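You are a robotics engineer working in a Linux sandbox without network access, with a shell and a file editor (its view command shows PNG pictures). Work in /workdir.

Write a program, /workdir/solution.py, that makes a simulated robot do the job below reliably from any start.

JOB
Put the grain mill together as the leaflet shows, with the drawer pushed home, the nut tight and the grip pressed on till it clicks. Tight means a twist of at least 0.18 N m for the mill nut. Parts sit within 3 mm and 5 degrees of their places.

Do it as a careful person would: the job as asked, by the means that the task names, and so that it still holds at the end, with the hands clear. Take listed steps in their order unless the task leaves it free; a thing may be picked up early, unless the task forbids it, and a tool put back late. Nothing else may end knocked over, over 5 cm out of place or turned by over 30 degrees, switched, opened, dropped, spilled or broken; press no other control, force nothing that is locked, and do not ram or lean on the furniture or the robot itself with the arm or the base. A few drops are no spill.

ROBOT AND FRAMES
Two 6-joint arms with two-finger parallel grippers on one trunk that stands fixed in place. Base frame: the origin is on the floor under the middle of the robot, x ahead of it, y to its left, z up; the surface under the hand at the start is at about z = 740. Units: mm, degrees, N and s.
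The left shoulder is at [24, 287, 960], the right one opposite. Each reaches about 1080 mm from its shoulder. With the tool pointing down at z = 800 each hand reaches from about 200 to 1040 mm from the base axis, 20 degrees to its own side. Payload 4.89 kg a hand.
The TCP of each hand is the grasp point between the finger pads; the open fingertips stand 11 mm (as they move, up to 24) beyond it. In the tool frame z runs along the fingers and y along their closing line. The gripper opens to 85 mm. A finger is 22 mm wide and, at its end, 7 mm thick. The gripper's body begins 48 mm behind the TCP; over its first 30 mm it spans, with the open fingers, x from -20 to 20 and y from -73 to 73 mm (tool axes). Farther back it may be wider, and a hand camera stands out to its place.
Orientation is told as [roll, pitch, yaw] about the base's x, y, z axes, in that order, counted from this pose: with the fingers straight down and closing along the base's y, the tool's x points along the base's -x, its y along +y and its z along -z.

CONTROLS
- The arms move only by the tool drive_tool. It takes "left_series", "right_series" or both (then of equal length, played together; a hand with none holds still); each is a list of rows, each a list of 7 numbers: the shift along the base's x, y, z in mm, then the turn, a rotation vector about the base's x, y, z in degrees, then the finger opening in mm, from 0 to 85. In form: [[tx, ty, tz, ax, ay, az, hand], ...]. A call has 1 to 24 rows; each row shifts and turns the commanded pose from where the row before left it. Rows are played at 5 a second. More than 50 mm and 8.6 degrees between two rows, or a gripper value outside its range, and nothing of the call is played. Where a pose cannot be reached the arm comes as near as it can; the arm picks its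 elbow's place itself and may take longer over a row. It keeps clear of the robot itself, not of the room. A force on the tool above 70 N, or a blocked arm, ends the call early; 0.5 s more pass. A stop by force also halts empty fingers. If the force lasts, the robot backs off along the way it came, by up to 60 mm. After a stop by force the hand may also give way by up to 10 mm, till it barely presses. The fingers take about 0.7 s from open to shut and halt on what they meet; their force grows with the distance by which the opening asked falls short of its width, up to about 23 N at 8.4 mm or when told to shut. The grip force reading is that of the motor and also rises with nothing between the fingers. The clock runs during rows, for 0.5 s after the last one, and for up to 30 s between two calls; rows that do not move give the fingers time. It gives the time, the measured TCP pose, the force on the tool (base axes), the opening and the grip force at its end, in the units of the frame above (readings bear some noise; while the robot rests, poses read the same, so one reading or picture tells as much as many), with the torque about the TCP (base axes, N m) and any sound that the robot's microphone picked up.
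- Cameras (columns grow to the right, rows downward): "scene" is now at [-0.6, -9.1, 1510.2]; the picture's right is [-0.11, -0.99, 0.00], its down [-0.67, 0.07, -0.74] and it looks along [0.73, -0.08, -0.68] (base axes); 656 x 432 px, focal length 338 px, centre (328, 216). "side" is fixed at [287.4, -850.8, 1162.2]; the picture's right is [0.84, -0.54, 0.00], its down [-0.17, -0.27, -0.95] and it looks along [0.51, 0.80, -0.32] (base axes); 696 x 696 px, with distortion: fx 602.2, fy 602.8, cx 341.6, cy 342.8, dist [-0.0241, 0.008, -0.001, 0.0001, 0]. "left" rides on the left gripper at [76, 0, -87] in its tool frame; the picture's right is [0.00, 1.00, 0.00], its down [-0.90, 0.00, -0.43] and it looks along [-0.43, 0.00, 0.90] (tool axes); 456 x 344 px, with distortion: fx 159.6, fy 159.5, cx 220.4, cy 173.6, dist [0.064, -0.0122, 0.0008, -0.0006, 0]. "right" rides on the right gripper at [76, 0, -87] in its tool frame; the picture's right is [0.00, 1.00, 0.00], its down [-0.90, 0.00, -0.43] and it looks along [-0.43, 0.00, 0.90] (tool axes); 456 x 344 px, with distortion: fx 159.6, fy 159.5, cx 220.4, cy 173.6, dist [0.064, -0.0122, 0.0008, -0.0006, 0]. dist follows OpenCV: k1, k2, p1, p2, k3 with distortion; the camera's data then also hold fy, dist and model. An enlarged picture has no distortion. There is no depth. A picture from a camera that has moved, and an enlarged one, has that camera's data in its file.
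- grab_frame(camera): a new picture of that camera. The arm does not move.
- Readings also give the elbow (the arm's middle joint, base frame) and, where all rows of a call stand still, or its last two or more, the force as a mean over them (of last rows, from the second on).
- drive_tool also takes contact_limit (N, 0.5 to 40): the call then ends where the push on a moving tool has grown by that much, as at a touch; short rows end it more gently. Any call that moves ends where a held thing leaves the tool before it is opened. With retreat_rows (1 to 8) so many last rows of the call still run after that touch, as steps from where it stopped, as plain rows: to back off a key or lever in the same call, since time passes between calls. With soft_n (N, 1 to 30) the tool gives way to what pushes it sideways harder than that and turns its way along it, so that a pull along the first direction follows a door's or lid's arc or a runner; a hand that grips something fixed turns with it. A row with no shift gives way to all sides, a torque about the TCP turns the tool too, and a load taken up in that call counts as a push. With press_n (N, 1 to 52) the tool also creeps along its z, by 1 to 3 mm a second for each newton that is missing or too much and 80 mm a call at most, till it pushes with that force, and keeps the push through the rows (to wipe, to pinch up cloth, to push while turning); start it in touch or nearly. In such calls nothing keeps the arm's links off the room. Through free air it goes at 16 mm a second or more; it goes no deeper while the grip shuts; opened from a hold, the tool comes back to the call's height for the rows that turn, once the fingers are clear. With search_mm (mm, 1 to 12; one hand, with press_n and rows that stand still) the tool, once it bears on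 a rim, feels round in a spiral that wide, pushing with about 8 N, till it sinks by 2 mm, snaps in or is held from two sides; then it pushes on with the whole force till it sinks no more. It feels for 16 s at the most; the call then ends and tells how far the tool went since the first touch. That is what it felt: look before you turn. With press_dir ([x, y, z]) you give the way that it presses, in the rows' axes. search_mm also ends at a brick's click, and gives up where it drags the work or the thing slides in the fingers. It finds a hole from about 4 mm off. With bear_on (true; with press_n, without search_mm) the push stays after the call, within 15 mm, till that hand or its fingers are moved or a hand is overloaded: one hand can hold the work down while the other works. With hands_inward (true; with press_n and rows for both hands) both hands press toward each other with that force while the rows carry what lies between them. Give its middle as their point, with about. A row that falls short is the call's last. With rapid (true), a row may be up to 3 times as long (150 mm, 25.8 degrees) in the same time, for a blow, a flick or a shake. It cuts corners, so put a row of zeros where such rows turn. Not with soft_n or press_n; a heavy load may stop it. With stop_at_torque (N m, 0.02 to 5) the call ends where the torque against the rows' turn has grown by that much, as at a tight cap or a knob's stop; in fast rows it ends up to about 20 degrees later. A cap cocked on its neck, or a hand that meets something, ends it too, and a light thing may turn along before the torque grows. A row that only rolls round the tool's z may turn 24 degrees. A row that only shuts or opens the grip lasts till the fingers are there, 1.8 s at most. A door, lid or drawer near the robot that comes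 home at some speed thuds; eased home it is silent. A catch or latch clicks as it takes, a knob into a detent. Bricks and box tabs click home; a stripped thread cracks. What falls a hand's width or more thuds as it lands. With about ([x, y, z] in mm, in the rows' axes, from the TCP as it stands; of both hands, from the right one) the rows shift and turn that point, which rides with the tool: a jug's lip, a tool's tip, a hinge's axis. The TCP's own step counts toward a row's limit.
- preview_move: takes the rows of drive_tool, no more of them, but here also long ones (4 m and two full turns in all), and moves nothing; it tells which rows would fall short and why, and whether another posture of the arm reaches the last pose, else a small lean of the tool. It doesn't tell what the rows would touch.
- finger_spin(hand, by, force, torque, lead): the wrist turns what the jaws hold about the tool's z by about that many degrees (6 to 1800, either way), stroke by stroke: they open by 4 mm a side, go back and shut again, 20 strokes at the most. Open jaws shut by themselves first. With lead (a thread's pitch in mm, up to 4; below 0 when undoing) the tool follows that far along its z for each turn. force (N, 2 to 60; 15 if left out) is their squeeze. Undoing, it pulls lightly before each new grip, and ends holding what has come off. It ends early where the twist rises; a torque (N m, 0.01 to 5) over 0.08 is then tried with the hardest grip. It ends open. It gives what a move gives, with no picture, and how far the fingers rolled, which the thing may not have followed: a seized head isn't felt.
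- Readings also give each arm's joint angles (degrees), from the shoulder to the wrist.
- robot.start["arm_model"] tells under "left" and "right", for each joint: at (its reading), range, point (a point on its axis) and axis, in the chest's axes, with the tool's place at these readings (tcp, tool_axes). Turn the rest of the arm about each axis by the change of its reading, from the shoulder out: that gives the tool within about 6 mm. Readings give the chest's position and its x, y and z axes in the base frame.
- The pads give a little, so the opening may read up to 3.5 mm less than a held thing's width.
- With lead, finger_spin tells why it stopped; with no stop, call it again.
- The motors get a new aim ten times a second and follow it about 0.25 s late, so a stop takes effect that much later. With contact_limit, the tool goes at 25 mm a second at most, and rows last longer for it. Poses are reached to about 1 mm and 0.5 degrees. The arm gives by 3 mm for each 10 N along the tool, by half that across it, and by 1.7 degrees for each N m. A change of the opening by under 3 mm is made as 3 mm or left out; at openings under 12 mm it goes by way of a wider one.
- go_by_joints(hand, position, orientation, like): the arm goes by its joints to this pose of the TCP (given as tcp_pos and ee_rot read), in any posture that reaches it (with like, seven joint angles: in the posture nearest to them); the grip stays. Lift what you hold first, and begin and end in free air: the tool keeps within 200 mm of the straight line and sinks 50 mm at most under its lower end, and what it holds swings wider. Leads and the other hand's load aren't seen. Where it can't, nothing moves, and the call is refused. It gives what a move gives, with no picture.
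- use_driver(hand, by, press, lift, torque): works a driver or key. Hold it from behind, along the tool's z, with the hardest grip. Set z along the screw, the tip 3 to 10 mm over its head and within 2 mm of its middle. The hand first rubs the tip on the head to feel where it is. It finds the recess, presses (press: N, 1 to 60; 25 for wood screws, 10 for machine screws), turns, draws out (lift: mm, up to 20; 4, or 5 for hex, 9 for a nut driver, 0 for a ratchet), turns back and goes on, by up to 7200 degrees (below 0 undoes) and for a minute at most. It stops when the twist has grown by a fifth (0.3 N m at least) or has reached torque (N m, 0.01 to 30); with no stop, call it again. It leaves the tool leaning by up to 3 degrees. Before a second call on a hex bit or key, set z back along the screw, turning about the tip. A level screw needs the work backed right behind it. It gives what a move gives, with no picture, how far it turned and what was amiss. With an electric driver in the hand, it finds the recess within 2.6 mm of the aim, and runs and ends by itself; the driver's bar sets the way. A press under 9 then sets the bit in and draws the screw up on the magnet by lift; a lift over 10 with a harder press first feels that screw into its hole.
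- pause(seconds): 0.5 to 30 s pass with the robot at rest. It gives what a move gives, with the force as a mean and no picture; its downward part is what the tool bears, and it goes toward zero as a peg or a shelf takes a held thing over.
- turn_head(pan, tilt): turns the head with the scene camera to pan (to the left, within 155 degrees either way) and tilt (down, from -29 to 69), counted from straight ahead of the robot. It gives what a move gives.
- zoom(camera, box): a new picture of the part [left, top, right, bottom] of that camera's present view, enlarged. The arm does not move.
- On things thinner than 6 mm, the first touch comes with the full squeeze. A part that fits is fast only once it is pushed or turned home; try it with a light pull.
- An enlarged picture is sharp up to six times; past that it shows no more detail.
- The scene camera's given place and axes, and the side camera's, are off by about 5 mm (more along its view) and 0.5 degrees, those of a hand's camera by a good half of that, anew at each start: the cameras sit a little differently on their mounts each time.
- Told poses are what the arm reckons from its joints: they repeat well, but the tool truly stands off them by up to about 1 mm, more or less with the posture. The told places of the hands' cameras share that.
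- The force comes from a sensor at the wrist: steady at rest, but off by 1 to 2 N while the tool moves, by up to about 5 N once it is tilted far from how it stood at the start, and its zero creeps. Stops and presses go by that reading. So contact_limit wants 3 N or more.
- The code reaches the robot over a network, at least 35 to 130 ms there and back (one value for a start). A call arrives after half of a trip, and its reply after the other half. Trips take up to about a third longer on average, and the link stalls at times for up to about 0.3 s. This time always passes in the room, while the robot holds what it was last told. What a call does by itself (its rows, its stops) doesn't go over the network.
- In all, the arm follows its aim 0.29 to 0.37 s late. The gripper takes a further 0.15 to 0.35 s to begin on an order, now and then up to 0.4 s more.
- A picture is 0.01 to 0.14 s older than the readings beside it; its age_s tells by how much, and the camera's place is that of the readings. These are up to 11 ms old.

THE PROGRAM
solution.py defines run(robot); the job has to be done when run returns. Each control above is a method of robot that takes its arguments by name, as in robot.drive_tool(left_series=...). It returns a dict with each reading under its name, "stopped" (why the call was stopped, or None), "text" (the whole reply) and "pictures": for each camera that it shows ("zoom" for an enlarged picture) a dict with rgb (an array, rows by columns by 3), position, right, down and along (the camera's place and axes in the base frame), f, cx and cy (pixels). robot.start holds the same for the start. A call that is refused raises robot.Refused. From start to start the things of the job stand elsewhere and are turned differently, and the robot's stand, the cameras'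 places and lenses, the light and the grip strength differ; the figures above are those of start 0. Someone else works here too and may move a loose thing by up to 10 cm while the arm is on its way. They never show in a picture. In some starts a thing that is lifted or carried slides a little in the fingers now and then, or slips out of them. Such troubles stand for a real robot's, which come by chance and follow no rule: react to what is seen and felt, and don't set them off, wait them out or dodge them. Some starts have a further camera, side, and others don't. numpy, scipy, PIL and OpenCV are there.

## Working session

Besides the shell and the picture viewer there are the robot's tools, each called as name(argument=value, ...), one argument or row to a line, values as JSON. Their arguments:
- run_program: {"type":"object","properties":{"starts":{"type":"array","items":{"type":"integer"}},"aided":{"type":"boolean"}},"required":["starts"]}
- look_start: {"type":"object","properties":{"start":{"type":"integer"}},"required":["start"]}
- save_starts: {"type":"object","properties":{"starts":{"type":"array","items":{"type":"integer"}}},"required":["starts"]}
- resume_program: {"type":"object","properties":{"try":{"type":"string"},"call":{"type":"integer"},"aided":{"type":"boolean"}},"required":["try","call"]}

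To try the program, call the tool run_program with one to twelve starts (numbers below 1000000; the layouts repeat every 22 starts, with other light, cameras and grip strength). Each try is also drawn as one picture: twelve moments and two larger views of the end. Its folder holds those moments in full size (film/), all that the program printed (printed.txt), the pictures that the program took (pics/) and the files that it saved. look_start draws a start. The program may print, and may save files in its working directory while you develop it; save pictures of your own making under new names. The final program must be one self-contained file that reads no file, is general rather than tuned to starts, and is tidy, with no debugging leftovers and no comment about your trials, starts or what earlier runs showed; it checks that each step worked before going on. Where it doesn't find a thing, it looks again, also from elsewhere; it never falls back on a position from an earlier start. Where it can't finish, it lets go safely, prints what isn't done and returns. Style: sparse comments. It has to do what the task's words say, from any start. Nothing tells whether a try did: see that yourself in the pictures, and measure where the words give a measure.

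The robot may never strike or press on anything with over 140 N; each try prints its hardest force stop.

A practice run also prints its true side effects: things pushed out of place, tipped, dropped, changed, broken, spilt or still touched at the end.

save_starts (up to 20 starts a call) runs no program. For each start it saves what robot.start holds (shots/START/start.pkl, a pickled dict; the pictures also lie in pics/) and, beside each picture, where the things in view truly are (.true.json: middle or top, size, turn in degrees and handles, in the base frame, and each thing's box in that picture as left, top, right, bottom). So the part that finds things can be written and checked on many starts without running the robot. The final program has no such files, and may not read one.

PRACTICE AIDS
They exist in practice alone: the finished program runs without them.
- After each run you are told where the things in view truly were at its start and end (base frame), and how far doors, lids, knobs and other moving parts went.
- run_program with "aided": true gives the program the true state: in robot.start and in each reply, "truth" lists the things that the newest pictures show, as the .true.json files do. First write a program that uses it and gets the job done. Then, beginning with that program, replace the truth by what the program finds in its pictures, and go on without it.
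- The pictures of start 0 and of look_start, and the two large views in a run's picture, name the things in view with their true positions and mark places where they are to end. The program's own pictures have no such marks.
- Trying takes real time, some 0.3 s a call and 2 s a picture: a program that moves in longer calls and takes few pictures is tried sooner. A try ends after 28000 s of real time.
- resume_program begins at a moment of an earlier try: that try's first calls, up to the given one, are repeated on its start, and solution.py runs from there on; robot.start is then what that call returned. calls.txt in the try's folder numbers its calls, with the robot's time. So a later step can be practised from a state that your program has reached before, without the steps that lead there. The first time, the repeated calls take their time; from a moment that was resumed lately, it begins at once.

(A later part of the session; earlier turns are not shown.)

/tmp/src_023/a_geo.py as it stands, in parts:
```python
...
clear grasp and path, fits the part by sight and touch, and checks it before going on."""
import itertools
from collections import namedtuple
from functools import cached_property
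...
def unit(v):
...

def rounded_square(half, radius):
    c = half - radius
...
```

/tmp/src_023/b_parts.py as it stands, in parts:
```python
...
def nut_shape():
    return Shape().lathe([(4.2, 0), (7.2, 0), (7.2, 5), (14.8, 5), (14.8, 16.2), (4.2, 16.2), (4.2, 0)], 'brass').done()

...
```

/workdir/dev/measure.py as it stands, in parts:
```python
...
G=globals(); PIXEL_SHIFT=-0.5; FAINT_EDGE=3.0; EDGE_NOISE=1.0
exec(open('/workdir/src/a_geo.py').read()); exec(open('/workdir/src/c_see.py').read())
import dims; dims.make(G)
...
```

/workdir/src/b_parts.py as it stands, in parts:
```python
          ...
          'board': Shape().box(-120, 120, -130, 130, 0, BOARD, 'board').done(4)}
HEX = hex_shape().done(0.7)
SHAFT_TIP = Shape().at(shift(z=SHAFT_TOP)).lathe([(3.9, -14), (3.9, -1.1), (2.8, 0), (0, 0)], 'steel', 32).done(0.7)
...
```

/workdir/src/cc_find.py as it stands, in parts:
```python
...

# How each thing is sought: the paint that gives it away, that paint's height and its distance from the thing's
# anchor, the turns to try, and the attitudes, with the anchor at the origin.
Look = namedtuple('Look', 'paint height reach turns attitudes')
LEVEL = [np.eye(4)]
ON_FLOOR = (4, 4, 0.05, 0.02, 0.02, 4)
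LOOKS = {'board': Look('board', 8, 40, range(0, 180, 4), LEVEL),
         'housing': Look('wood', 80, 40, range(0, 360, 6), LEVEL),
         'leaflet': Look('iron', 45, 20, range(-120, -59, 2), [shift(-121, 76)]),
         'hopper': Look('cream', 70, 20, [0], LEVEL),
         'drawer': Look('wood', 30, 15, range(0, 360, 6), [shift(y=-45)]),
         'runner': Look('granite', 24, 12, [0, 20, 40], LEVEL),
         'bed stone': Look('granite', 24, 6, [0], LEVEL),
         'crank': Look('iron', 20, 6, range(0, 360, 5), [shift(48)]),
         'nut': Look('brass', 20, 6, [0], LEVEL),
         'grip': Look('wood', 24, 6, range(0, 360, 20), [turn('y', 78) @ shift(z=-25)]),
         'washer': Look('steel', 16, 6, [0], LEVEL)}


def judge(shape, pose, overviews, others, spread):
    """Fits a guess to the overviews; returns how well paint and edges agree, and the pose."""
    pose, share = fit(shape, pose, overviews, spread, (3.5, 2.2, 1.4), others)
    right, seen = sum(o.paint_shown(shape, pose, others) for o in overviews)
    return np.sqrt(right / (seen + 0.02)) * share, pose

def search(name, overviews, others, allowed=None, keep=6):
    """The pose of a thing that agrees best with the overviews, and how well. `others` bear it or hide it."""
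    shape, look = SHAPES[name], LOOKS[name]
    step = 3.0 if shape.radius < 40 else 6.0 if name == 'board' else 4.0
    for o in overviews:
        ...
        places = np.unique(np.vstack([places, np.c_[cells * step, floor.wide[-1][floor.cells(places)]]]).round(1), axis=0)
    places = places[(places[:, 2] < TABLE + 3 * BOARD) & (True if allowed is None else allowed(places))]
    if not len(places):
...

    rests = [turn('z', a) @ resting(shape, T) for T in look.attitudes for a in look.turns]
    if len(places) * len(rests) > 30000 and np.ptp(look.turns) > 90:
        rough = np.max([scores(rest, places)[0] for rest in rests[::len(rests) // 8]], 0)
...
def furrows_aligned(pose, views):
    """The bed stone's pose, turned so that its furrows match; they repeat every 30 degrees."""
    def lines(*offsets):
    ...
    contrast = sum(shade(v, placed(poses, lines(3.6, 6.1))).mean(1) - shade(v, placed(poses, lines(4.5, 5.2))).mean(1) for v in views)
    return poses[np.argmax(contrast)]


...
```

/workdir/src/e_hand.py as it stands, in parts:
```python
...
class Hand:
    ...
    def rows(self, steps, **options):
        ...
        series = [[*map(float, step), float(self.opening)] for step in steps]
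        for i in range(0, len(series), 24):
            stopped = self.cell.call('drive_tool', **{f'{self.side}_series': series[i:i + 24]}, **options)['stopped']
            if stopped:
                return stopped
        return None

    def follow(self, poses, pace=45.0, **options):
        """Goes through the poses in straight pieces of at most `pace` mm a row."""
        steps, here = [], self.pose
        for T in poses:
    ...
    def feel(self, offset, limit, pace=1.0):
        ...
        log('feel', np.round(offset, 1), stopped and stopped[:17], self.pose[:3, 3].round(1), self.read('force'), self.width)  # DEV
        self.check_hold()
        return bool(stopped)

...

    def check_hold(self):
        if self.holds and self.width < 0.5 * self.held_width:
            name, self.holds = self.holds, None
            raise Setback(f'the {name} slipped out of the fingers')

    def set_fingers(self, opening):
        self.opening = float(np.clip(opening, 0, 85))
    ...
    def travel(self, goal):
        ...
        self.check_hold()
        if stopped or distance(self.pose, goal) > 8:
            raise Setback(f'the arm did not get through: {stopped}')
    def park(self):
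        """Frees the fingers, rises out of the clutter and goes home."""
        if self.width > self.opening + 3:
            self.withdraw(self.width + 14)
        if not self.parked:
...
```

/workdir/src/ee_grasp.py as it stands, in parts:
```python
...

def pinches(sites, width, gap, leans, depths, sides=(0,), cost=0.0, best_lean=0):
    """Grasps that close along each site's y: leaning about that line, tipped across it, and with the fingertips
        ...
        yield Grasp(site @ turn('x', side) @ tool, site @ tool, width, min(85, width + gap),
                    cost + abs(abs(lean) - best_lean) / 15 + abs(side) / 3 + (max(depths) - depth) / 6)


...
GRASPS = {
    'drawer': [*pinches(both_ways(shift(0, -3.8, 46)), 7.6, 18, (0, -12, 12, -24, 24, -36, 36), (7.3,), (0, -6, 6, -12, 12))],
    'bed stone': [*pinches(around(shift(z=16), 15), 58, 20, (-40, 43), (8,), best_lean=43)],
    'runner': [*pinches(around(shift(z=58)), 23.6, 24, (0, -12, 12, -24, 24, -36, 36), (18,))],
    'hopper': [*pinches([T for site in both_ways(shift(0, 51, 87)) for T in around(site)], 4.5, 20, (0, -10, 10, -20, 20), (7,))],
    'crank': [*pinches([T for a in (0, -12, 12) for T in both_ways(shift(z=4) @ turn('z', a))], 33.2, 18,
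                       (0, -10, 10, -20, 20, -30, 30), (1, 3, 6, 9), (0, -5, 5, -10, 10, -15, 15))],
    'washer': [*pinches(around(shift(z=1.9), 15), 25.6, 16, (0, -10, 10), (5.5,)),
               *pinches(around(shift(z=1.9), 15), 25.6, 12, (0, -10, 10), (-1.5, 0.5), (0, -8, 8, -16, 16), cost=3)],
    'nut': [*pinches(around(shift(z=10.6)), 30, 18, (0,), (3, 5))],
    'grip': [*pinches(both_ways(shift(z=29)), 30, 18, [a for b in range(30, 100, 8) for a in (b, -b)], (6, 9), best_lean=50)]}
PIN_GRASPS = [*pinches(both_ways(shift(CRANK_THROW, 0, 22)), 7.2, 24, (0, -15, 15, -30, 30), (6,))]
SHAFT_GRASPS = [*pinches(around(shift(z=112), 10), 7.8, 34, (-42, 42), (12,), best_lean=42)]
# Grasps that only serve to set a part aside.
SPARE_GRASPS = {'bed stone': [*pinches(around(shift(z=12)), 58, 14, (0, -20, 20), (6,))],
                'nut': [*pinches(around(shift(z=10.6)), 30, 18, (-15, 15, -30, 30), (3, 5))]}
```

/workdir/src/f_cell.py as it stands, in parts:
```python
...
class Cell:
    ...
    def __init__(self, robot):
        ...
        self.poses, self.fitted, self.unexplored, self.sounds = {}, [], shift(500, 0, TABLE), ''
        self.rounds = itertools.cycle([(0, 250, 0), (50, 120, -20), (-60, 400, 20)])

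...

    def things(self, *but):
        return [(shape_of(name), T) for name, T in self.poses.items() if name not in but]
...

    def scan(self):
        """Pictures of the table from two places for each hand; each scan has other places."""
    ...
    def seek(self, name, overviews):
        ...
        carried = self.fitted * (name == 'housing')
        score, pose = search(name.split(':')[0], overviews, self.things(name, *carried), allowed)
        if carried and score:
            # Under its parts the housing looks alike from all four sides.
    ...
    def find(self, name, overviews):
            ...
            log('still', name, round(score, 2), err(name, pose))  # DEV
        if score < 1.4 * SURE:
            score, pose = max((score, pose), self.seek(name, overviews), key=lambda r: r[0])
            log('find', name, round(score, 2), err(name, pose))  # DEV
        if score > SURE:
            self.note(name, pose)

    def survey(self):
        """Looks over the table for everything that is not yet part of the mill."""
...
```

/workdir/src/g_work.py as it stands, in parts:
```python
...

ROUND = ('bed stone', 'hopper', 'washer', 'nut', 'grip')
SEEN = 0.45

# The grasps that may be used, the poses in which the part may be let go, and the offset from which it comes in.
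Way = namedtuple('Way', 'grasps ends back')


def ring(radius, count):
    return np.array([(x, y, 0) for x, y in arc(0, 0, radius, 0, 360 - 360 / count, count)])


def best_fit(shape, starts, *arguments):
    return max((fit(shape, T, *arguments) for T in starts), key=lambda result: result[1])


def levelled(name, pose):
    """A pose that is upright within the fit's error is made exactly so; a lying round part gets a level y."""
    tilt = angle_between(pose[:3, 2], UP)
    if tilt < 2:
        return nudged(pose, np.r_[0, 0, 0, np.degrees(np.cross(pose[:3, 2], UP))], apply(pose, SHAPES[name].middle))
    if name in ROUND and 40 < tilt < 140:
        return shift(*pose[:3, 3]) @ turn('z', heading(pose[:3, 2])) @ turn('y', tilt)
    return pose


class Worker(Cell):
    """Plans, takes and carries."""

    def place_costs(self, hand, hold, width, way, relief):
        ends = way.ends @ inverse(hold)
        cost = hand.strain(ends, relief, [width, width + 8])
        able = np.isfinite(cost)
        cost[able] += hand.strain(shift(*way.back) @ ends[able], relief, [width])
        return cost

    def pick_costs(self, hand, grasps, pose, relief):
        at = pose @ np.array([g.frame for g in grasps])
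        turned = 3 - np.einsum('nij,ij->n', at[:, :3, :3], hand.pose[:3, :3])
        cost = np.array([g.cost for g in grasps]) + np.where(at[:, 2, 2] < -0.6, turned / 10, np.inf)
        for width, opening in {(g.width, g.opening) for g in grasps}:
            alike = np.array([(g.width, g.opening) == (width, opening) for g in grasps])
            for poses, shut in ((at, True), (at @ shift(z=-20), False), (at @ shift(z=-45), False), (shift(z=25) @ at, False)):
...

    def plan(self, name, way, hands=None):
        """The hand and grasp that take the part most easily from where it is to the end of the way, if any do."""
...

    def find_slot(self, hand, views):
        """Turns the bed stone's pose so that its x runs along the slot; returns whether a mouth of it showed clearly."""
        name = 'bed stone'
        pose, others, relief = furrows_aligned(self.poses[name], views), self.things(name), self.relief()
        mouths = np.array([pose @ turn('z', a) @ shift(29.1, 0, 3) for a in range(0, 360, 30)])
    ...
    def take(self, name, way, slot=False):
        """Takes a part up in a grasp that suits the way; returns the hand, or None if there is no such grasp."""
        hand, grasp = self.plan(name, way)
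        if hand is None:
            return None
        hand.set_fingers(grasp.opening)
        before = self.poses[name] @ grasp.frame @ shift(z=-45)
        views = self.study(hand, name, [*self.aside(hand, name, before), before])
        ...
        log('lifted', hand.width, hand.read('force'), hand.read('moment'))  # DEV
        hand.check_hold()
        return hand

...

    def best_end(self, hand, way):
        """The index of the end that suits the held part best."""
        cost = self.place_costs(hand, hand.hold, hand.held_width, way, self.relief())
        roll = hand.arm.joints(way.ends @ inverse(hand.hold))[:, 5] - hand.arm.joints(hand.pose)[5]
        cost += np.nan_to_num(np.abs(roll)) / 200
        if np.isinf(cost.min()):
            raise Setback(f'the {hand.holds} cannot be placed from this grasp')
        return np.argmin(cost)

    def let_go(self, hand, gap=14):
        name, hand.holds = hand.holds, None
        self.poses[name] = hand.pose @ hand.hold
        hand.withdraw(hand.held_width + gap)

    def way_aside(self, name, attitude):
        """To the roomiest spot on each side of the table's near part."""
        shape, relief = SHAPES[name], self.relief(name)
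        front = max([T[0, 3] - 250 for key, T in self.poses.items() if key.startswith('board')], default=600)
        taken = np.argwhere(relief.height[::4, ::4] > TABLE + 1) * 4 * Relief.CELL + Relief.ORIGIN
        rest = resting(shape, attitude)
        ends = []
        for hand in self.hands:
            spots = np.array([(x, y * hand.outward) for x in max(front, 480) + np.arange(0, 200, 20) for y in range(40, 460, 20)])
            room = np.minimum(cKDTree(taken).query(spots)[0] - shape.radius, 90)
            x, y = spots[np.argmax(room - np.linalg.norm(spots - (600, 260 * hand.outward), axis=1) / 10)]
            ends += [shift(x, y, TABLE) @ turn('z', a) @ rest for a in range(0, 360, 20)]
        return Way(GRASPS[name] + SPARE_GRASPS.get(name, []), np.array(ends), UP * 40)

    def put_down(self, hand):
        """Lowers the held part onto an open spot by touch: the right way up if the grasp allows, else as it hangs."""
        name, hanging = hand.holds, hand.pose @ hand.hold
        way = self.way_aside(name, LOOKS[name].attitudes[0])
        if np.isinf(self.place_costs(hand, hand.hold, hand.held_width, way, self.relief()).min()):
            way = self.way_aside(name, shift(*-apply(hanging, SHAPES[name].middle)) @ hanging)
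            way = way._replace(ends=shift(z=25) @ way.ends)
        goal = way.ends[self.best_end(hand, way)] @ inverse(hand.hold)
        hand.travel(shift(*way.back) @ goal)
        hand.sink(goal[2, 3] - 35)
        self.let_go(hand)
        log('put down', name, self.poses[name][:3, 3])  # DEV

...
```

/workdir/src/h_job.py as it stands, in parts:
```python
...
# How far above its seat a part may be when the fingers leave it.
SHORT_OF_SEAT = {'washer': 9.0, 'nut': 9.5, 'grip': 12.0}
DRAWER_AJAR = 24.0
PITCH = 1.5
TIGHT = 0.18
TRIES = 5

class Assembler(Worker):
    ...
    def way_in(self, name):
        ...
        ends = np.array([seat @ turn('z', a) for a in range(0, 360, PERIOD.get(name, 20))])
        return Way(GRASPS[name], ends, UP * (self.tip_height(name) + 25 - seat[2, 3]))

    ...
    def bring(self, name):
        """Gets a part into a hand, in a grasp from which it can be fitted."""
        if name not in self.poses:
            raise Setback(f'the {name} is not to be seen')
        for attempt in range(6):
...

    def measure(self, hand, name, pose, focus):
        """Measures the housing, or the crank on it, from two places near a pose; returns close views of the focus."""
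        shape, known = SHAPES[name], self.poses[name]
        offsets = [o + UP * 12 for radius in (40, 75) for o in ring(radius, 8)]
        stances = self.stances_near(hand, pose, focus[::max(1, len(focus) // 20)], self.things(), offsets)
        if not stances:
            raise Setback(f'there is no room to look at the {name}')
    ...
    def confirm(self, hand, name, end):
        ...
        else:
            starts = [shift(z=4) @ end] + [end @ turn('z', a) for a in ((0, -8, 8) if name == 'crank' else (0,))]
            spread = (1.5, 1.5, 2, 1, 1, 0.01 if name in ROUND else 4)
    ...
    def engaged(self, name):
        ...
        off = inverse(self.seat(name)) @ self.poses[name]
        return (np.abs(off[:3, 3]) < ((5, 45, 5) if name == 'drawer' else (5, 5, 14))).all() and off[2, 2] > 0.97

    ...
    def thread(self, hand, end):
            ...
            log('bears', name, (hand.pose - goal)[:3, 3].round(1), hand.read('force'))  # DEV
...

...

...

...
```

```bash
cd /workdir; cp -r src /tmp/src_024; cat > /tmp/ed.py <<'EOF'
def sub(f, a, b, n=1):
    p='/workdir/src/'+f; s=open(p).read()
    assert s.count(a)==n, (f, a[:60], s.count(a))
    open(p,'w').write(s.replace(a,b))
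EOF
cp /tmp/ed.py dev/ed.py
cat > /tmp/e1.py <<'EOF'
exec(open('/workdir/dev/ed.py').read())
sub('b_parts.py', """    return Shape().lathe([(4.2, 0), (7.2, 0), (7.2, 5), (14.8, 5), (14.8, 16.2), (4.2, 16.2), (4.2, 0)], 'brass').done()""",
"""    profile = [(4.2, 0), (7.2, 0), (7.2, 5.5), (15, 5.5), (15, 14.8), (14.2, 16), (4.2, 16), (4.2, 0)]
    return Shape().lathe(profile, 'brass').done()""")

sub('e_hand.py', """        for i in range(0, len(series), 24):
            stopped = self.cell.call('drive_tool', **{f'{self.side}_series': series[i:i + 24]}, **options)['stopped']
            if stopped:
                return stopped
        return None
""", """        for i in range(0, len(series), 24):
            stopped = self.cell.call('drive_tool', **{f'{self.side}_series': series[i:i + 24]}, **options)['stopped']
            if self.holds and self.width < (0.5 * self.held_width if 'left the tool' in str(stopped) else 0.5):
                name, self.holds = self.holds, None
                self.cell.lose(name, self.pose @ self.hold)
            if stopped:
                return stopped
        return None
""")
sub('e_hand.py', """        self.check_hold()
        return bool(stopped)""", """        return bool(stopped)""")
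sub('e_hand.py', """    def check_hold(self):
        if self.holds and self.width < 0.5 * self.held_width:
            name, self.holds = self.holds, None
            raise Setback(f'the {name} slipped out of the fingers')

""", "")
sub('e_hand.py', """        self.check_hold()
        if stopped or""", """        if stopped or""")
sub('e_hand.py', """        if self.width > self.opening + 3:
""", """        if self.opening < 3:
""")
sub('g_work.py', """        hand.check_hold()
""", "")
sub('f_cell.py', """    def things(self, *but):""", """    def lose(self, name, pose):
        log('LOST', name, pose[:3, 3].round(0))  # DEV
        raise Setback(f'the {name} slipped out of the fingers')

    def things(self, *but):""")

sub('ee_grasp.py', """    'drawer': [*pinches(both_ways(shift(0, -3.8, 46)), 7.6, 18, (0, -12, 12, -24, 24, -36, 36), (7.3,), (0, -6, 6, -12, 12))],""",
"""    'drawer': [*pinches([T for x in (-23, 23) for T in both_ways(shift(x, -3.8, 33))], 7.6, 18, (0,), (9,), (0, -6, 6, -12, 12)),
               *pinches(both_ways(shift(0, -3.8, 46)), 7.6, 18, (0, -12, 12, -24, 24, -36, 36), (7.3,), (0, -6, 6, -12, 12), cost=4)],""")
sub('ee_grasp.py', "(0, -10, 10, -20, 20), (7,))],", "(0, -10, 10, -20, 20), (7, 10))],")
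sub('ee_grasp.py', "(1, 3, 6, 9), (0, -5, 5, -10, 10, -15, 15))],", "(1, 3, 6, 9, 11), (0, -5, 5, -10, 10, -15, 15))],")
sub('ee_grasp.py', "25.6, 16, (0, -10, 10), (5.5,)),", "25.6, 16, (0, -10, 10), (5.5, 8.5)),")
sub('ee_grasp.py', "30, 18, (0,), (3, 5))],", "30, 18, (0,), (3, 5, 7, 9))],")
sub('ee_grasp.py', "(6, 9), best_lean=50)]}", "(6, 9, 12), best_lean=50)]}")
sub('ee_grasp.py', "(-15, 15, -30, 30), (3, 5))]}", "(-15, 15, -30, 30), (3, 6, 9))]}")

sub('g_work.py', """# The grasps that may be used, the poses in which the part may be let go, and the offset from which it comes in.
Way = namedtuple('Way', 'grasps ends back')""", """# The grasps that may be used, the poses in which the part may end, the offset from which it comes in, and how far
# above the end the fingers may stop.
Way = namedtuple('Way', 'grasps ends back short', defaults=[0.0])""")
sub('g_work.py', """        ends = way.ends @ inverse(hold)
        cost = hand.strain(ends, relief, [width, width + 8])""", """        ends = way.ends @ inverse(hold)
        cost = hand.strain(shift(z=way.short) @ ends, relief, [width, width + 8])""")
sub('h_job.py', """        return Way(GRASPS[name], ends, UP * (self.tip_height(name) + 25 - seat[2, 3]))""",
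"""        return Way(GRASPS[name], ends, UP * (self.tip_height(name) + 25 - seat[2, 3]), 9.0 * (name == 'washer'))""")
sub('h_job.py', "{'washer': 9.0,", "{'washer': 10.5,")
sub('h_job.py', "DRAWER_AJAR = 24.0", "DRAWER_AJAR = 43.0")
sub('h_job.py', "((5, 45, 5) if", "((5, 60, 5) if")
sub('h_job.py', "((0, -8, 8) if name == 'crank' else (0,))", "(range(-21, 22, 7) if name == 'crank' else (0,))")
sub('h_job.py', """            if height < SHORT_OF_SEAT.get(name, 2.0):
                return True
""", """            if height >= SHORT_OF_SEAT.get(name, 2.0):
                self.check_load(hand)
                slid = end @ inverse(hand.hold)
                if slid[2, 3] - goal[2, 3] > 1.5:
                    height, goal = height - (slid - goal)[2, 3], slid
            if height < SHORT_OF_SEAT.get(name, 2.0):
                return True
""")
sub('h_job.py', """        hand.slide(UP * (above[2, 3] + 20 - hand.pose[2, 3]), 5)
        return False""", """        hand.slide(UP * (self.tip_height(name) + 24 - (hand.pose @ hand.hold)[2, 3]), 5)
        return False""")
sub('h_job.py', """            for _ in range(20):
                hand.rows([np.r_[0, 0, 0, 0, 0, -3.0]])
                twists.append(hand.read('moment')[2] - zero)
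                if sum(t > 0.3 for t in twists) == 3:
                    break
            hand.set_fingers(46)
            log('twists', np.array(twists[-20:]).round(2))  # DEV
            if sum(t > 0.3 for t in twists) == 3:
                break
        hand.slide(UP * 40)
        if sorted(twists)[-3] < 1.25 * TIGHT:
            raise Setback('the nut is not tight')
""", """            for _ in range(30):
                hand.rows([np.r_[0, 0, 0, 0, 0, -2.0]] + [np.zeros(6)] * 3)
                twists.append(hand.read('moment')[2] - zero)
                if twists[-1] > 1.7 * TIGHT:
                    break
            hand.set_fingers(46)
            log('twists', np.array(twists[-30:]).round(2))  # DEV
            if twists[-1] > 1.7 * TIGHT:
                break
        hand.slide(UP * 40)
        if max(twists) < 1.25 * TIGHT:
            raise Setback('the nut is not tight')
""")
EOF
python /tmp/e1.py; grep -h "twists" -A1 runs/024_start*/log.txt | cut -c1-200
```

```text
 941.9 twists [-0.06 -0.15  0.21  0.44  0.58  0.51]
 947.7 mill housing 0.88 [-0.6 -0.3  0.4] 0.1 ERR[ 0.5 -1.8  2.2] yaw-0.3 t0
--
 793.8 twists [ 0.05 -0.06 -0.04  0.34  0.6   0.65]
 799.9 mill housing 0.88 [-0.9 -0.1  0. ] 0.0 ERR[-0.4 -1.   1.5] yaw-0.1 t0
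--
 906.6 twists [0.33 0.36 0.4 ]
 913.1 mill housing 0.92 [-0.5 -0.3  0.1] 0.0 ERR[-0.5 -1.6  1.6] yaw-0.3 t0
```

```bash
cd /workdir; cat > /tmp/e2.py <<'EOF'
exec(open('/workdir/dev/ed.py').read())
import re
def between(f, a, b, new):
    p='/workdir/src/'+f; s=open(p).read(); i=s.index(a); j=s.index(b,i) if b else len(s)
    open(p,'w').write(s[:i]+new+s[j:])

# ---- parts
sub('b_parts.py', "HEX = hex_shape()", """ROUND = ('bed stone', 'hopper', 'washer', 'nut', 'grip')
# The ways in which each part can rest on a level floor, the usual one first.
ATTITUDES = {name: [turn('y', tilt) for tilt in tilts] for name, tilts in
             {'bed stone': (0, 90, 180), 'runner': (0, 90, 107), 'hopper': (0, 79, 180), 'crank': (0, 187.4),
              'washer': (0, 90), 'nut': (0, 90, 180), 'grip': (78, 0), 'drawer': (0, 180)}.items()}
ATTITUDES['drawer'] += [turn('y', 90) @ turn('z', -6), turn('y', -90) @ turn('z', 6), turn('x', -90)]
HEX = hex_shape()""")

# ---- finding
between('cc_find.py', "# How each thing is sought", "def judge(", '''# How each thing is sought: the paint that gives it away, that paint's height and its distance from the thing's
# anchor, the turns to try, and the anchor.
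Look = namedtuple('Look', 'paint height reach turns anchor')
ON_FLOOR = (4, 4, 0.05, 0.02, 0.02, 4)
LOOKS = {'board': Look('board', 8, 40, range(0, 180, 4), (0, 0, 0)),
         'housing': Look('wood', 80, 40, range(0, 360, 6), (0, 0, 0)),
         'leaflet': Look('iron', 45, 20, range(-120, -59, 2), (121, -76, 0)),
         'hopper': Look('cream', 70, 20, [0], (0, 0, 47)),
         'drawer': Look('wood', 30, 15, range(0, 360, 6), (0, 45, 26)),
         'runner': Look('granite', 24, 12, [0, 20, 40], (0, 0, 10)),
         'bed stone': Look('granite', 24, 6, [0], (0, 0, 10)),
         'crank': Look('iron', 20, 6, range(0, 360, 5), (-48, 0, 5)),
         'nut': Look('brass', 20, 6, [0], (0, 0, 8)),
         'grip': Look('wood', 24, 6, range(0, 360, 20), (0, 0, 25)),
         'washer': Look('steel', 16, 6, [0], (0, 0, 2))}


def turns_for(name, attitude, step):
    return [0] if name in ROUND and abs(attitude[2, 2]) > 0.99 else range(0, 360, step)


''')
sub('cc_find.py', '''def search(name, overviews, others, allowed=None, keep=6):
    """The pose of a thing that agrees best with the overviews, and how well. `others` bear it or hide it."""
    shape, look = SHAPES[name], LOOKS[name]
''', '''def search(name, overviews, others, allowed, lie=0, keep=6):
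    """The pose of a thing that agrees best with the overviews, and how well. `others` bear it or hide it; `lie`
    picks one of its attitudes."""
    shape, look, attitude = SHAPES[name], LOOKS[name], ATTITUDES.get(name, [np.eye(4)])[lie]
    if lie:
        look = look._replace(reach=look.reach + 10, turns=turns_for(name, attitude, 8))
''')
sub('cc_find.py', "& (True if allowed is None else allowed(places))]", "& allowed(places)]")
sub('cc_find.py', "    rests = [turn('z', a) @ resting(shape, T) for T in look.attitudes for a in look.turns]\n",
    "    rests = [turn('z', a) @ resting(shape, attitude @ inverse(shift(*look.anchor))) for a in look.turns]\n")
sub('cc_find.py', '''    """The bed stone's pose, turned so that its furrows match; they repeat every 30 degrees."""''',
    '''    """The bed stone's pose, turned so that its furrows match (they repeat every 30 degrees), and their contrast."""''')
sub('cc_find.py', "    return poses[np.argmax(contrast)]\n", "    return poses[np.argmax(contrast)], contrast.max() / len(views)\n")

# ---- cell
sub('f_cell.py', """        self.rounds = """, """        self.unsure = set()
        self.rounds = """)
sub('f_cell.py', """        log('LOST', name, pose[:3, 3].round(0))  # DEV
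""", """        log('LOST', name, pose[:3, 3].round(0))  # DEV
        self.unsure.add(name)
""")
sub('f_cell.py', """    def scan(self):""", '''    def supported(self, name, pose, sight=-UP):
        """A part's pose, moved along a line of sight until the part just rests on what is under it."""
        points, relief = apply(pose, SHAPES[name].cloud), Relief(self.things(name))
        floors = np.array([relief.under(points + offset) for offset in ring(3, 6)])
        floors[floors > points[:, 2].min() + 12] = TABLE
        rise = np.clip(0, (floors.min(0) - points[:, 2]).max(), (floors.max(0) - points[:, 2]).max())
        return shift(*sight * rise / sight[2]) @ pose if abs(rise) < 10 else pose

    def scan(self):''')
sub('f_cell.py', """        score, pose = search(name.split(':')[0], overviews, self.things(name, *carried), allowed)
""", """        arguments = name.split(':')[0], overviews, self.things(name, *carried), allowed
        score, pose = search(*arguments)
        if name in self.unsure or (name in PARTS and score < SURE):
            self.unsure.add(name)
            for lie in range(1, len(ATTITUDES[name])):
                score, pose = max((score, pose), search(*arguments, lie), key=lambda r: r[0])
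""")
sub('f_cell.py', """        if score < 1.4 * SURE:
            score, pose = max""", """        if score < 1.4 * SURE or name in self.unsure:
            score, pose = max""")
sub('f_cell.py', """            self.note(name, pose)

    def survey""", """            self.note(name, self.supported(name, pose) if name in PARTS else pose)

    def survey""")
sub('a_geo.py', """def rounded_square(""", """def ring(radius, count):
    return np.array([(x, y, 0) for x, y in arc(0, 0, radius, 0, 360 - 360 / count, count)])


def rounded_square(""")

# ---- grasps
sub('ee_grasp.py', """                    cost + abs(abs(lean) - best_lean) / 15 + abs(side) / 3 + (max(depths) - depth) / 6)
""", """                    cost + abs(abs(lean) - best_lean) * per_lean + abs(side) / 3 + (max(depths) - depth) / 6)
""")
sub('ee_grasp.py', "cost=0.0, best_lean=0):", "cost=0.0, best_lean=0, per_lean=1 / 15):")
between('ee_grasp.py', "# Grasps that only serve", None, '''

def spare(sites, width, gap, least, most, depths):
    leans = [sign * lean for lean in range(least, most + 1, 10) for sign in (1, -1)]
    return [*pinches(sites, width, gap, leans, depths, cost=1, per_lean=0)]


# Grasps that only serve to set a part aside or to turn it over.
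SPARE_GRASPS = {
    'drawer': spare([T for x in (-55, 55) for T in both_ways(shift(x, -3.8, 22))], 7.6, 18, 180, 180, (12,)),
    'bed stone': spare(around(shift(z=6)) + around(shift(z=14)), 58, 16, 0, 180, (7,)),
    'runner': spare(around(shift(z=50)), 23.6, 20, 40, 100, (10,)),
    'hopper': spare(around(shift(z=24)), 76.2, 9, 70, 180, (9,)),
    'crank': spare(both_ways(shift(z=4)), 33.2, 14, 120, 180, (4, 8)),
    'washer': spare(around(shift(z=1.9)), 25.6, 14, 40, 140, (6,)),
    'nut': spare(around(shift(z=7)) + around(shift(z=11)), 30, 14, 10, 180, (3, 7)),
    'grip': spare(around(shift(z=29)), 30, 18, 20, 60, (8,))}
''')

# ---- work
between('g_work.py', "ROUND = (", "class Worker", '''SEEN = 0.45


class Way:
    """Where a part is to go: the grasps that may be used, the poses in which it may end, the offset from which it
    comes in, and how far above the end the fingers may stop."""

    def __init__(self, grasps, ends, back, short=0.0):
        self.grasps, self.ends, self.back, self.short = grasps, ends, back, short

    def choices(self, hold, width):
        return self.ends, np.zeros(len(self.ends))


class WayAside(Way):
    """To one of some open spots, as near the right way up as the grasp allows; the part topples the rest."""

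    def __init__(self, name, spots):
        super().__init__(GRASPS[name] + SPARE_GRASPS[name], None, UP * 40)
        self.name, self.spots = name, np.array([shift(*spot) @ turn('z', a) for spot in spots for a in range(0, 360, 20)])

    def choices(self, hold, width):
        shape, usual, ends, costs = SHAPES[self.name], ATTITUDES[self.name][0], [], []
        for T in [usual] + [turn('y', lean) @ DOWN @ hold for lean in range(-90, 91, 10)]:
            T = resting(shape, shift(*-apply(T, shape.middle)) @ T)
            drop = max(3 - apply(T @ inverse(hold), Gripper.at(width).points)[:, 2].min(), 0)
            if drop < 25:
                ends += list(self.spots @ shift(z=drop) @ T)
                costs += [askew(self.name, T) / 8 + drop / 4] * len(self.spots)
        return np.array(ends), np.array(costs)


def askew(name, pose):
    """By how many degrees a part is off its usual tilt."""
    off = abs(angle_between(pose[:3, 2], UP) - angle_between(ATTITUDES[name][0][:3, 2], UP))
    return min(off, 180 - off) if name == 'washer' else off


def best_fit(shape, starts, *arguments):
    return max((fit(shape, T, *arguments) for T in starts), key=lambda result: result[1])


def squared(name, pose):
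    """A lying round part's pose, turned about its axis so that its y is level."""
    lying = name in (*ROUND, 'runner') and abs(pose[2, 2]) < 0.9
    return pose @ turn('z', heading(-pose[2, :3])) if lying else pose


def calmed(name, pose):
    """The nearest pose in which the part could rest on a level floor."""
    up = max((pose[:3, :3] @ attitude[2, :3] for attitude in ATTITUDES[name]), key=lambda v: v[2])
    return nudged(pose, np.r_[0, 0, 0, unit(np.cross(up, UP)) * angle_between(up, UP)], apply(pose, SHAPES[name].middle))


''')
between('g_work.py', "    def place_costs(", "    def pick_costs(", '''    def place_costs(self, hand, hold, width, way, relief):
        ends, cost = way.choices(hold, width)
        tools = ends @ inverse(hold)
        cost[~hand.reaches(tools @ shift(z=-45), relief)] = np.inf
        for offset, openings in ((UP * way.short, [width, width + 8]), (way.back, [width])):
            able = np.isfinite(cost)
            cost[able] += hand.strain(shift(*offset) @ tools[able], relief, openings)
        return cost

''')
sub('g_work.py', "at[:, 2, 2] < -0.6", "at[:, 2, 2] < -0.3")
between('g_work.py', "    def plan(", "    def find_slot(", '''    def plan(self, name, way, hands=None, without=None):
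        """The hand and grasp that take the part most easily from where it is to the end of the way, if any do."""
        relief, least, best = self.relief(name, without), np.inf, (None, None)
        any_spin = isinstance(way, WayAside) and name in (*ROUND, 'runner')
        for hand in hands or self.hands:
            picks, known = self.pick_costs(hand, way.grasps, self.poses[name], relief) + 0.3 * hand.parked, {}
            for k in np.argsort(picks):
                if picks[k] >= least or len(known) == 80:
                    break
                grasp, hold = way.grasps[k], inverse(way.grasps[k].settled)
                kind = tuple(hold[:3, 2:].round(2).flat) if any_spin else k
                if kind not in known:
                    known[kind] = self.place_costs(hand, hold, grasp.width, way, relief).min()
                if picks[k] + known[kind] < least:
                    least, best = picks[k] + known[kind], (hand, grasp)
        log('plan', name, type(way).__name__, round(least, 1), best[0] and best[0].side, best[1] and ((self.poses[name] @ best[1].frame)[:3, 2].round(2), inverse(best[1].frame)[:3, 3].round(0), round(best[1].cost, 1)))  # DEV
        return best

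    def stances(self, hand, poses, points, things):
        """Those of the poses that are clear, with how well each shows the points."""
        relief, poses, points = self.relief(), np.array(poses), points[::max(1, len(points) // 40)]
        clear = hand.reaches(poses, relief, 1) & (relief.room(placed(poses, hand.body())) >= 10)
        return [(hand.sees(T, points, things).mean(), T) for T in poses[clear]]

    def upper_half(self, name):
        points = apply(self.poses[name], SHAPES[name].cloud)
        return points[np.argsort(-points[:, 2])[:len(points) // 2]]

    def aside(self, hand, name, near):
        """A list with the place beside and above `near` that shows a part best; empty if none is clear."""
        offsets = [offset + UP * rise for offset in ring(75, 8) for rise in (25, 70)] + [-near[:3, 2] * 60]
        stances = self.stances(hand, [shift(*offset) @ near for offset in offsets], self.upper_half(name), self.things(name))
        return [T for _, T in sorted(stances, key=lambda r: distance(r[1], hand.pose) / 2000 - r[0])[:1]]

    def inspect(self, name):
        """Looks at a part from above, from two sides, to learn how it lies."""
        points = self.upper_half(name)
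        top = np.r_[points[:, :2].mean(0), points[:, 2].max()]
        poses = [shift(*top + UP * rise) @ turn('z', a) @ DOWN @ shift(10) for a in range(0, 360, 30) for rise in (55, 110, 170)]
        for hand in sorted(self.hands, key=lambda hand: distance(hand.perch, self.poses[name])):
            pairs = [(first[0] + second[0] - (first[1][2, 3] + second[1][2, 3]) / 400, first[1], second[1])
                     for first, second in itertools.combinations(self.stances(hand, poses, points, self.things(name)), 2)
                     if 80 < np.linalg.norm(twist_between(first[1], second[1])) < 130]
            if pairs:
                hand.set_fingers(85)
                self.study(hand, name, max(pairs, key=lambda pair: pair[0])[1:])
                break
        self.unsure.discard(name)

    def refit(self, name, views):
        """Fits a loose part to close views, from more starts if one does not settle it."""
        shape, pose, others = SHAPES[name], self.poses[name], self.things(name)
        middle = apply(pose, shape.middle)
        sight = unit(sum(unit(middle - view.pose[:3, 3]) for view in views))

        def best(starts, tilt):
            fits = [fit(shape, T, views, (4, 4, 3, tilt, tilt, 5 if len(turns_for(name, T, 180)) > 1 else 0.01),
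                        (3, 2, 1.2, 0.7, 0.5), others) for T in starts]
            found, share = max(fits, key=lambda result: result[1])
            return squared(name, found), share

        starts = [pose @ turn('z', a) for a in ((0, 20, 40) if name == 'runner' else (0,))]
        if name in self.unsure and name in ROUND:
            lies = [turn('z', a) @ T @ shift(*-shape.middle) for T in ATTITUDES[name] for a in turns_for(name, T, 30)]
            floor = apply(pose, shape.cloud)[:, 2].min()
            starts += [shift(*middle[:2], floor) @ resting(shape, T) for T in lies]
        found, share = best(starts, 4)
        if share < 0.65:
            found, share = best([found] + [shift(*d) @ pose for d in (-9 * sight, 9 * sight, *ring(5, 4))], 4)
        calm, calm_share = best([calmed(name, found)], 0.01)
        log('refit', name, round(share, 2), round(calm_share, 2), round(angle_between(found[:3, 2], UP), 1))  # DEV
        if calm_share > share - 0.05:
            found, share = calm, calm_share
        if name == 'bed stone':
            found = self.furrowed(found, views)
        return self.supported(name, found, sight), share

    @staticmethod
    def furrowed(pose, views):
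        """Of the bed stone's pose and its flipped twin, the one that has the furrows where they show."""
        twins = [pose, pose @ shift(z=20) @ turn('x', 180)]
        facing = [(unit(view.pose[:3, 3] - pose[:3, 3]) @ T[:3, 2], k, view) for k, T in enumerate(twins) for view in views]
        _, k, view = max(facing, key=lambda r: r[0])
        log('furrows', k, round(furrows_aligned(twins[k], [view])[1], 3))  # DEV
        return squared('bed stone', twins[k if furrows_aligned(twins[k], [view])[1] > 0.09 else 1 - k])

    def study(self, hand, name, stances, views=()):
        """Looks at a loose part from each stance and corrects its pose; returns all the views."""
        shape, views, found = SHAPES[name], list(views), self.poses[name]
        for T in stances:
            hand.travel(T)
            latest = hand.view_of(apply(self.poses[name], shape.cloud), 25 if name in self.unsure else 12)
            views += latest
            found, share = self.refit(name, views) if latest else (found, 0.0)
            still = fit(shape, found, latest, (1, 1, 1, 0.01, 0.01, 0.01), (1.5, 0.8), self.things(name))[1]
            log('study', name, round(share, 2), round(still, 2), 'moved', (apply(found, shape.middle) - apply(self.poses[name], shape.middle)).round(1), 'tilt', round(angle_between(found[:3, 2], UP), 1), err(name, found))  # DEV
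            snap('study_' + name, views, [(shape, found)])  # DEV
            if min(share, still) < SEEN:
                self.unsure.add(name)
                raise Setback(f'the {name} is not where it was')
        self.poses[name] = found
        return views

''')
sub('g_work.py', "furrows_aligned(self.poses[name], views), self", "furrows_aligned(self.poses[name], views)[0], self")
sub('g_work.py', """        hand, grasp = self.plan(name, way)
        if hand is None:
            return None
        hand.set_fingers(grasp.opening)
        before""", """        if name in self.unsure:
            self.inspect(name)
        hand, grasp = self.plan(name, way)
        if hand is None or (slot and askew(name, self.poses[name]) > 20):
            return None
        hand.set_fingers(grasp.opening)
        before""")
between('g_work.py', "    def best_end(", None, '''    def best_end(self, hand, way):
        """The index of the way's end that suits the held part best."""
        cost = self.place_costs(hand, hand.hold, hand.held_width, way, self.relief())
        ends = way.choices(hand.hold, hand.held_width)[0]
        roll = hand.arm.joints(ends @ inverse(hand.hold))[:, 5] - hand.arm.joints(hand.pose)[5]
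        cost += np.nan_to_num(np.abs(roll)) / 200
        if np.isinf(cost.min()):
            raise Setback(f'the {hand.holds} cannot be placed from this grasp')
        return np.argmin(cost)

    def let_go(self, hand, gap=14):
        name, hand.holds = hand.holds, None
        self.poses[name] = hand.pose @ hand.hold
        hand.withdraw(hand.held_width + gap)

    def way_aside(self, name):
        """To the roomiest spot on each side of the table's near part."""
        front = max([T[0, 3] - 250 for key, T in self.poses.items() if key.startswith('board')], default=600)
        taken = cKDTree(np.argwhere(self.relief(name).height[::4, ::4] > TABLE + 1) * 4 * Relief.CELL + Relief.ORIGIN)
        best = []
        for hand in self.hands:
            spots = np.array([(x, y * hand.outward) for x in max(front, 480) + np.arange(0, 200, 20) for y in range(40, 460, 20)])
            room = np.minimum(taken.query(spots)[0] - SHAPES[name].radius, 90)
            best.append((*spots[np.argmax(room - np.linalg.norm(spots - (600, 260 * hand.outward), axis=1) / 10)], TABLE))
        return WayAside(name, best)

    def put_down(self, hand):
        """Lowers the held part onto an open spot by touch."""
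        name, way = hand.holds, self.way_aside(hand.holds)
        end = way.choices(hand.hold, hand.held_width)[0][self.best_end(hand, way)]
        goal = end @ inverse(hand.hold)
        hand.travel(shift(*way.back) @ goal)
        hand.sink(goal[2, 3] - 15)
        self.let_go(hand)
        log('put down', name, self.poses[name][:3, 3], 'askew', round(askew(name, end)), 'tool', goal[:3, 2], (hand.pose @ shift(z=45) - goal)[:3, 3].round(1))  # DEV
        if askew(name, end) > 8:
            self.unsure.add(name)

    def set_aside(self, name):
        """Moves a part to an open spot and rights it, or else moves a loose part that hems it in."""
        loose = [other for other in PARTS if other in self.poses and other not in self.fitted]
        for other in sorted(loose, key=lambda other: distance(self.poses[other], self.poses[name]))[:4]:
            if other == name or self.plan(name, self.way_aside(name), without=other)[0]:
                hand = self.take(other, self.way_aside(other))
                if hand:
                    self.put_down(hand)
                    return self.survey() if other in self.unsure else None
        raise Setback(f'the {name} cannot be reached')
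''')

between('h_job.py', """        if name not in self.poses:
            raise Setback(f'the {name} is not to be seen')""", "    def measure(", '''        inspected = False
        for _ in range(7):
            if name not in self.poses:
                raise Setback(f'the {name} is not to be seen')
            inspected |= name in self.unsure
            hand = self.take(name, self.way_in(name), slot=name == 'bed stone')
            if hand:
                return hand
            if inspected:
                self.set_aside(name)
            else:
                self.unsure.add(name)
        raise Setback(f'no grasp suits the {name}')

''')
sub('h_job.py', """        offsets = [o + UP * 12 for radius in (40, 75) for o in ring(radius, 8)]
        stances = self.stances_near(hand, pose, focus[::max(1, len(focus) // 20)], self.things(), offsets)
""", """        poses = [shift(*offset + UP * 12) @ pose for radius in (40, 75) for offset in ring(radius, 8)]
        stances = self.stances(hand, poses, focus, self.things())
""")
sub('h_job.py', "TRIES = 5", "TRIES = 8")
EOF
python /tmp/e2.py && cat > build.py <<'EOF'
import glob,re
parts=[''.join(l for l in open(f) if not l.rstrip().endswith('# DEV')).strip('\n') for f in sorted(glob.glob('/workdir/src/*.py'))]
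open('/workdir/solution.py','w').write('\n\n\n'.join(parts)+'\n')
EOF
cat > src/i_run.py <<'EOF'
def run(robot):
    cell = Assembler(robot)
    try:
        cell.assemble()
    except Setback:
        print('Not done:', ', '.join(name for name in PARTS if name not in cell.fitted))
    cell.stand_back()
EOF
python - <<'EOF'
exec(open('/workdir/dev/ed.py').read())
sub('h_job.py', '''    def persist(self''', '''    def stand_back(self):
        """Ends with both hands empty and away from the work, as far as that can be done."""
        for _ in range(3):
            try:
                return self.clear_hands()
            except Setback as setback:
                print(f'Setback: {setback}.')
        for hand in self.hands:
            if hand.holds:
                with contextlib.suppress(Setback):
                    hand.sink(TABLE)
                    self.let_go(hand)

    def persist(self''')
sub('a_geo.py', "import itertools\n", "import contextlib\nimport itertools\n")
EOF
cat > dev/stub.py <<'EOF'
exec(open('/workdir/dev/harness.py').read())
def run(robot):
    drive(make(robot))
EOF
export OMP_NUM_THREADS=1; time python -c "exec(open('dev/env.py').read()); print({k:len(v) for k,v in GRASPS.items()},{k:len(v) for k,v in SPARE_GRASPS.items()})"
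```

```text
{'drawer': 90, 'bed stone': 48, 'runner': 126, 'hopper': 360, 'crank': 1470, 'washer': 864, 'nut': 72, 'grip': 108} {'drawer': 8, 'bed stone': 1368, 'runner': 252, 'hopper': 432, 'crank': 56, 'washer': 396, 'nut': 2592, 'grip': 180}
real	0m0.747s
user	0m0.617s
sys	0m0.053s
```

```bash
cd /workdir; cat > dev/fake.py <<'EOF'
exec(open('/workdir/dev/harness.py').read())
class Fake:
    class Refused(Exception): pass
    def __init__(s,k=0): s.start=dict(pickle.load(open(f'/workdir/shots/{k}/start.pkl','rb')))
def log(*a): print(*a)
def snap(*a): pass
def offline(state):
    r=Fake(); c=make(r,state); c.__dict__.setdefault('unsure',set())
    for h in c.hands:
        c.reading[h.side+'_tcp_pos']=list(h.home[:3,3]); c.reading[h.side+'_ee_rot']=[0,0,0]
    return c
EOF
cat > dev/t_right.py <<'EOF'
exec(open('/workdir/dev/fake.py').read())
c=offline('/workdir/runs/024_start3/state_before_drawer.pkl')
def log(*a): pass
rng=np.random.default_rng(int(sys.argv[1]))
for name in PARTS:
    keep=c.poses[name]
    for A in ATTITUDES[name][1:]:
        out=[]
        for rep in range(3):
            s=SHAPES[name]; c.poses[name]=squared(name,shift(rng.uniform(520,620),rng.choice([-1,1])*rng.uniform(150,300),TABLE)@turn('z',rng.uniform(0,360))@resting(s,A@shift(*-s.middle)))
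            t=time.time(); way=c.way_aside(name); h,g=c.plan(name,way); t=time.time()-t
            if h is None: out.append(f'NONE {t:.1f}s'); continue
            hold=inverse(g.settled); cost=c.place_costs(h,hold,g.width,way,c.relief(name)); e=way.choices(hold,g.width)[0][np.argmin(cost)]
            out.append(f"pick{angle_between((c.poses[name]@g.frame)[:3,2],-UP):.0f} put{angle_between((e@g.settled)[:3,2],-UP):.0f} askew{askew(name,e):.0f} drop{apply(e,s.cloud)[:,2].min()-TABLE:.0f} {t:.1f}s")
        print(name,round(angle_between(A[:3,2],UP)),' | '.join(out),flush=True)
    c.poses[name]=keep
EOF
export OMP_NUM_THREADS=1; python dev/t_right.py 0
```

```text
drawer 180 pick0 put90 askew90 drop0 0.9s | pick0 put90 askew90 drop0 0.8s | pick0 put90 askew90 drop0 0.8s
drawer 90 pick66 put24 askew0 drop0 0.1s | pick54 put36 askew0 drop0 0.2s | pick66 put24 askew0 drop0 0.1s
drawer 90 NONE 0.0s | pick66 put24 askew0 drop0 0.2s | pick66 put24 askew0 drop0 0.1s
drawer 90 NONE 0.0s | NONE 0.0s | NONE 0.0s
bed stone 90 pick52 put40 askew0 drop0 0.2s | pick52 put40 askew0 drop0 1.5s | pick52 put40 askew0 drop0 0.8s
bed stone 180 pick50 put70 askew60 drop0 1.2s | pick50 put70 askew60 drop0 1.2s | pick50 put70 askew60 drop0 1.2s
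runner 90 pick36 put60 askew0 drop0 0.5s | pick22 put80 askew0 drop0 0.6s | pick30 put60 askew0 drop0 0.5s
runner 107 pick27 put80 askew0 drop0 0.3s | pick27 put80 askew0 drop0 0.6s | pick47 put60 askew0 drop0 0.4s
hopper 79 pick70 put10 askew0 drop0 0.7s | pick70 put10 askew0 drop0 0.2s | pick59 put20 askew0 drop0 1.3s
hopper 180 pick70 put70 askew40 drop0 1.2s | pick70 put70 askew40 drop0 1.2s | pick70 put70 askew40 drop0 1.3s
crank 173 pick53 put80 askew40 drop0 2.9s | pick53 put80 askew40 drop0 2.5s | pick47 put90 askew50 drop0 2.5s
washer 90 pick50 put40 askew0 drop11 0.9s | pick50 put40 askew0 drop11 1.4s | pick50 put40 askew0 drop15 1.6s
nut 90 pick36 put60 askew0 drop2 5.1s | pick60 put30 askew0 drop2 4.7s | pick60 put30 askew0 drop2 4.7s
nut 180 pick40 put60 askew80 drop0 1.5s | pick40 put60 askew80 drop0 1.5s | pick40 put60 askew80 drop0 1.5s
grip 0 pick54 put24 askew0 drop2 0.5s | pick54 put20 askew4 drop0 0.6s | pick54 put24 askew0 drop2 0.4s
```

```bash
cd /workdir; python - <<'EOF'
exec(open('/workdir/dev/ed.py').read())
sub('ee_grasp.py', """7.6, 18, 180, 180, (12,)),
""", """7.6, 18, 180, 180, (12,))
    + spare([T for x in (-39.7, 39.7) for T in both_ways(shift(x, 45, 36) @ turn('z', 90))], 4.8, 20, 0, 50, (9,)),
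""")
EOF
cp dev/stub.py solution.py
```

```text
(no output)
```

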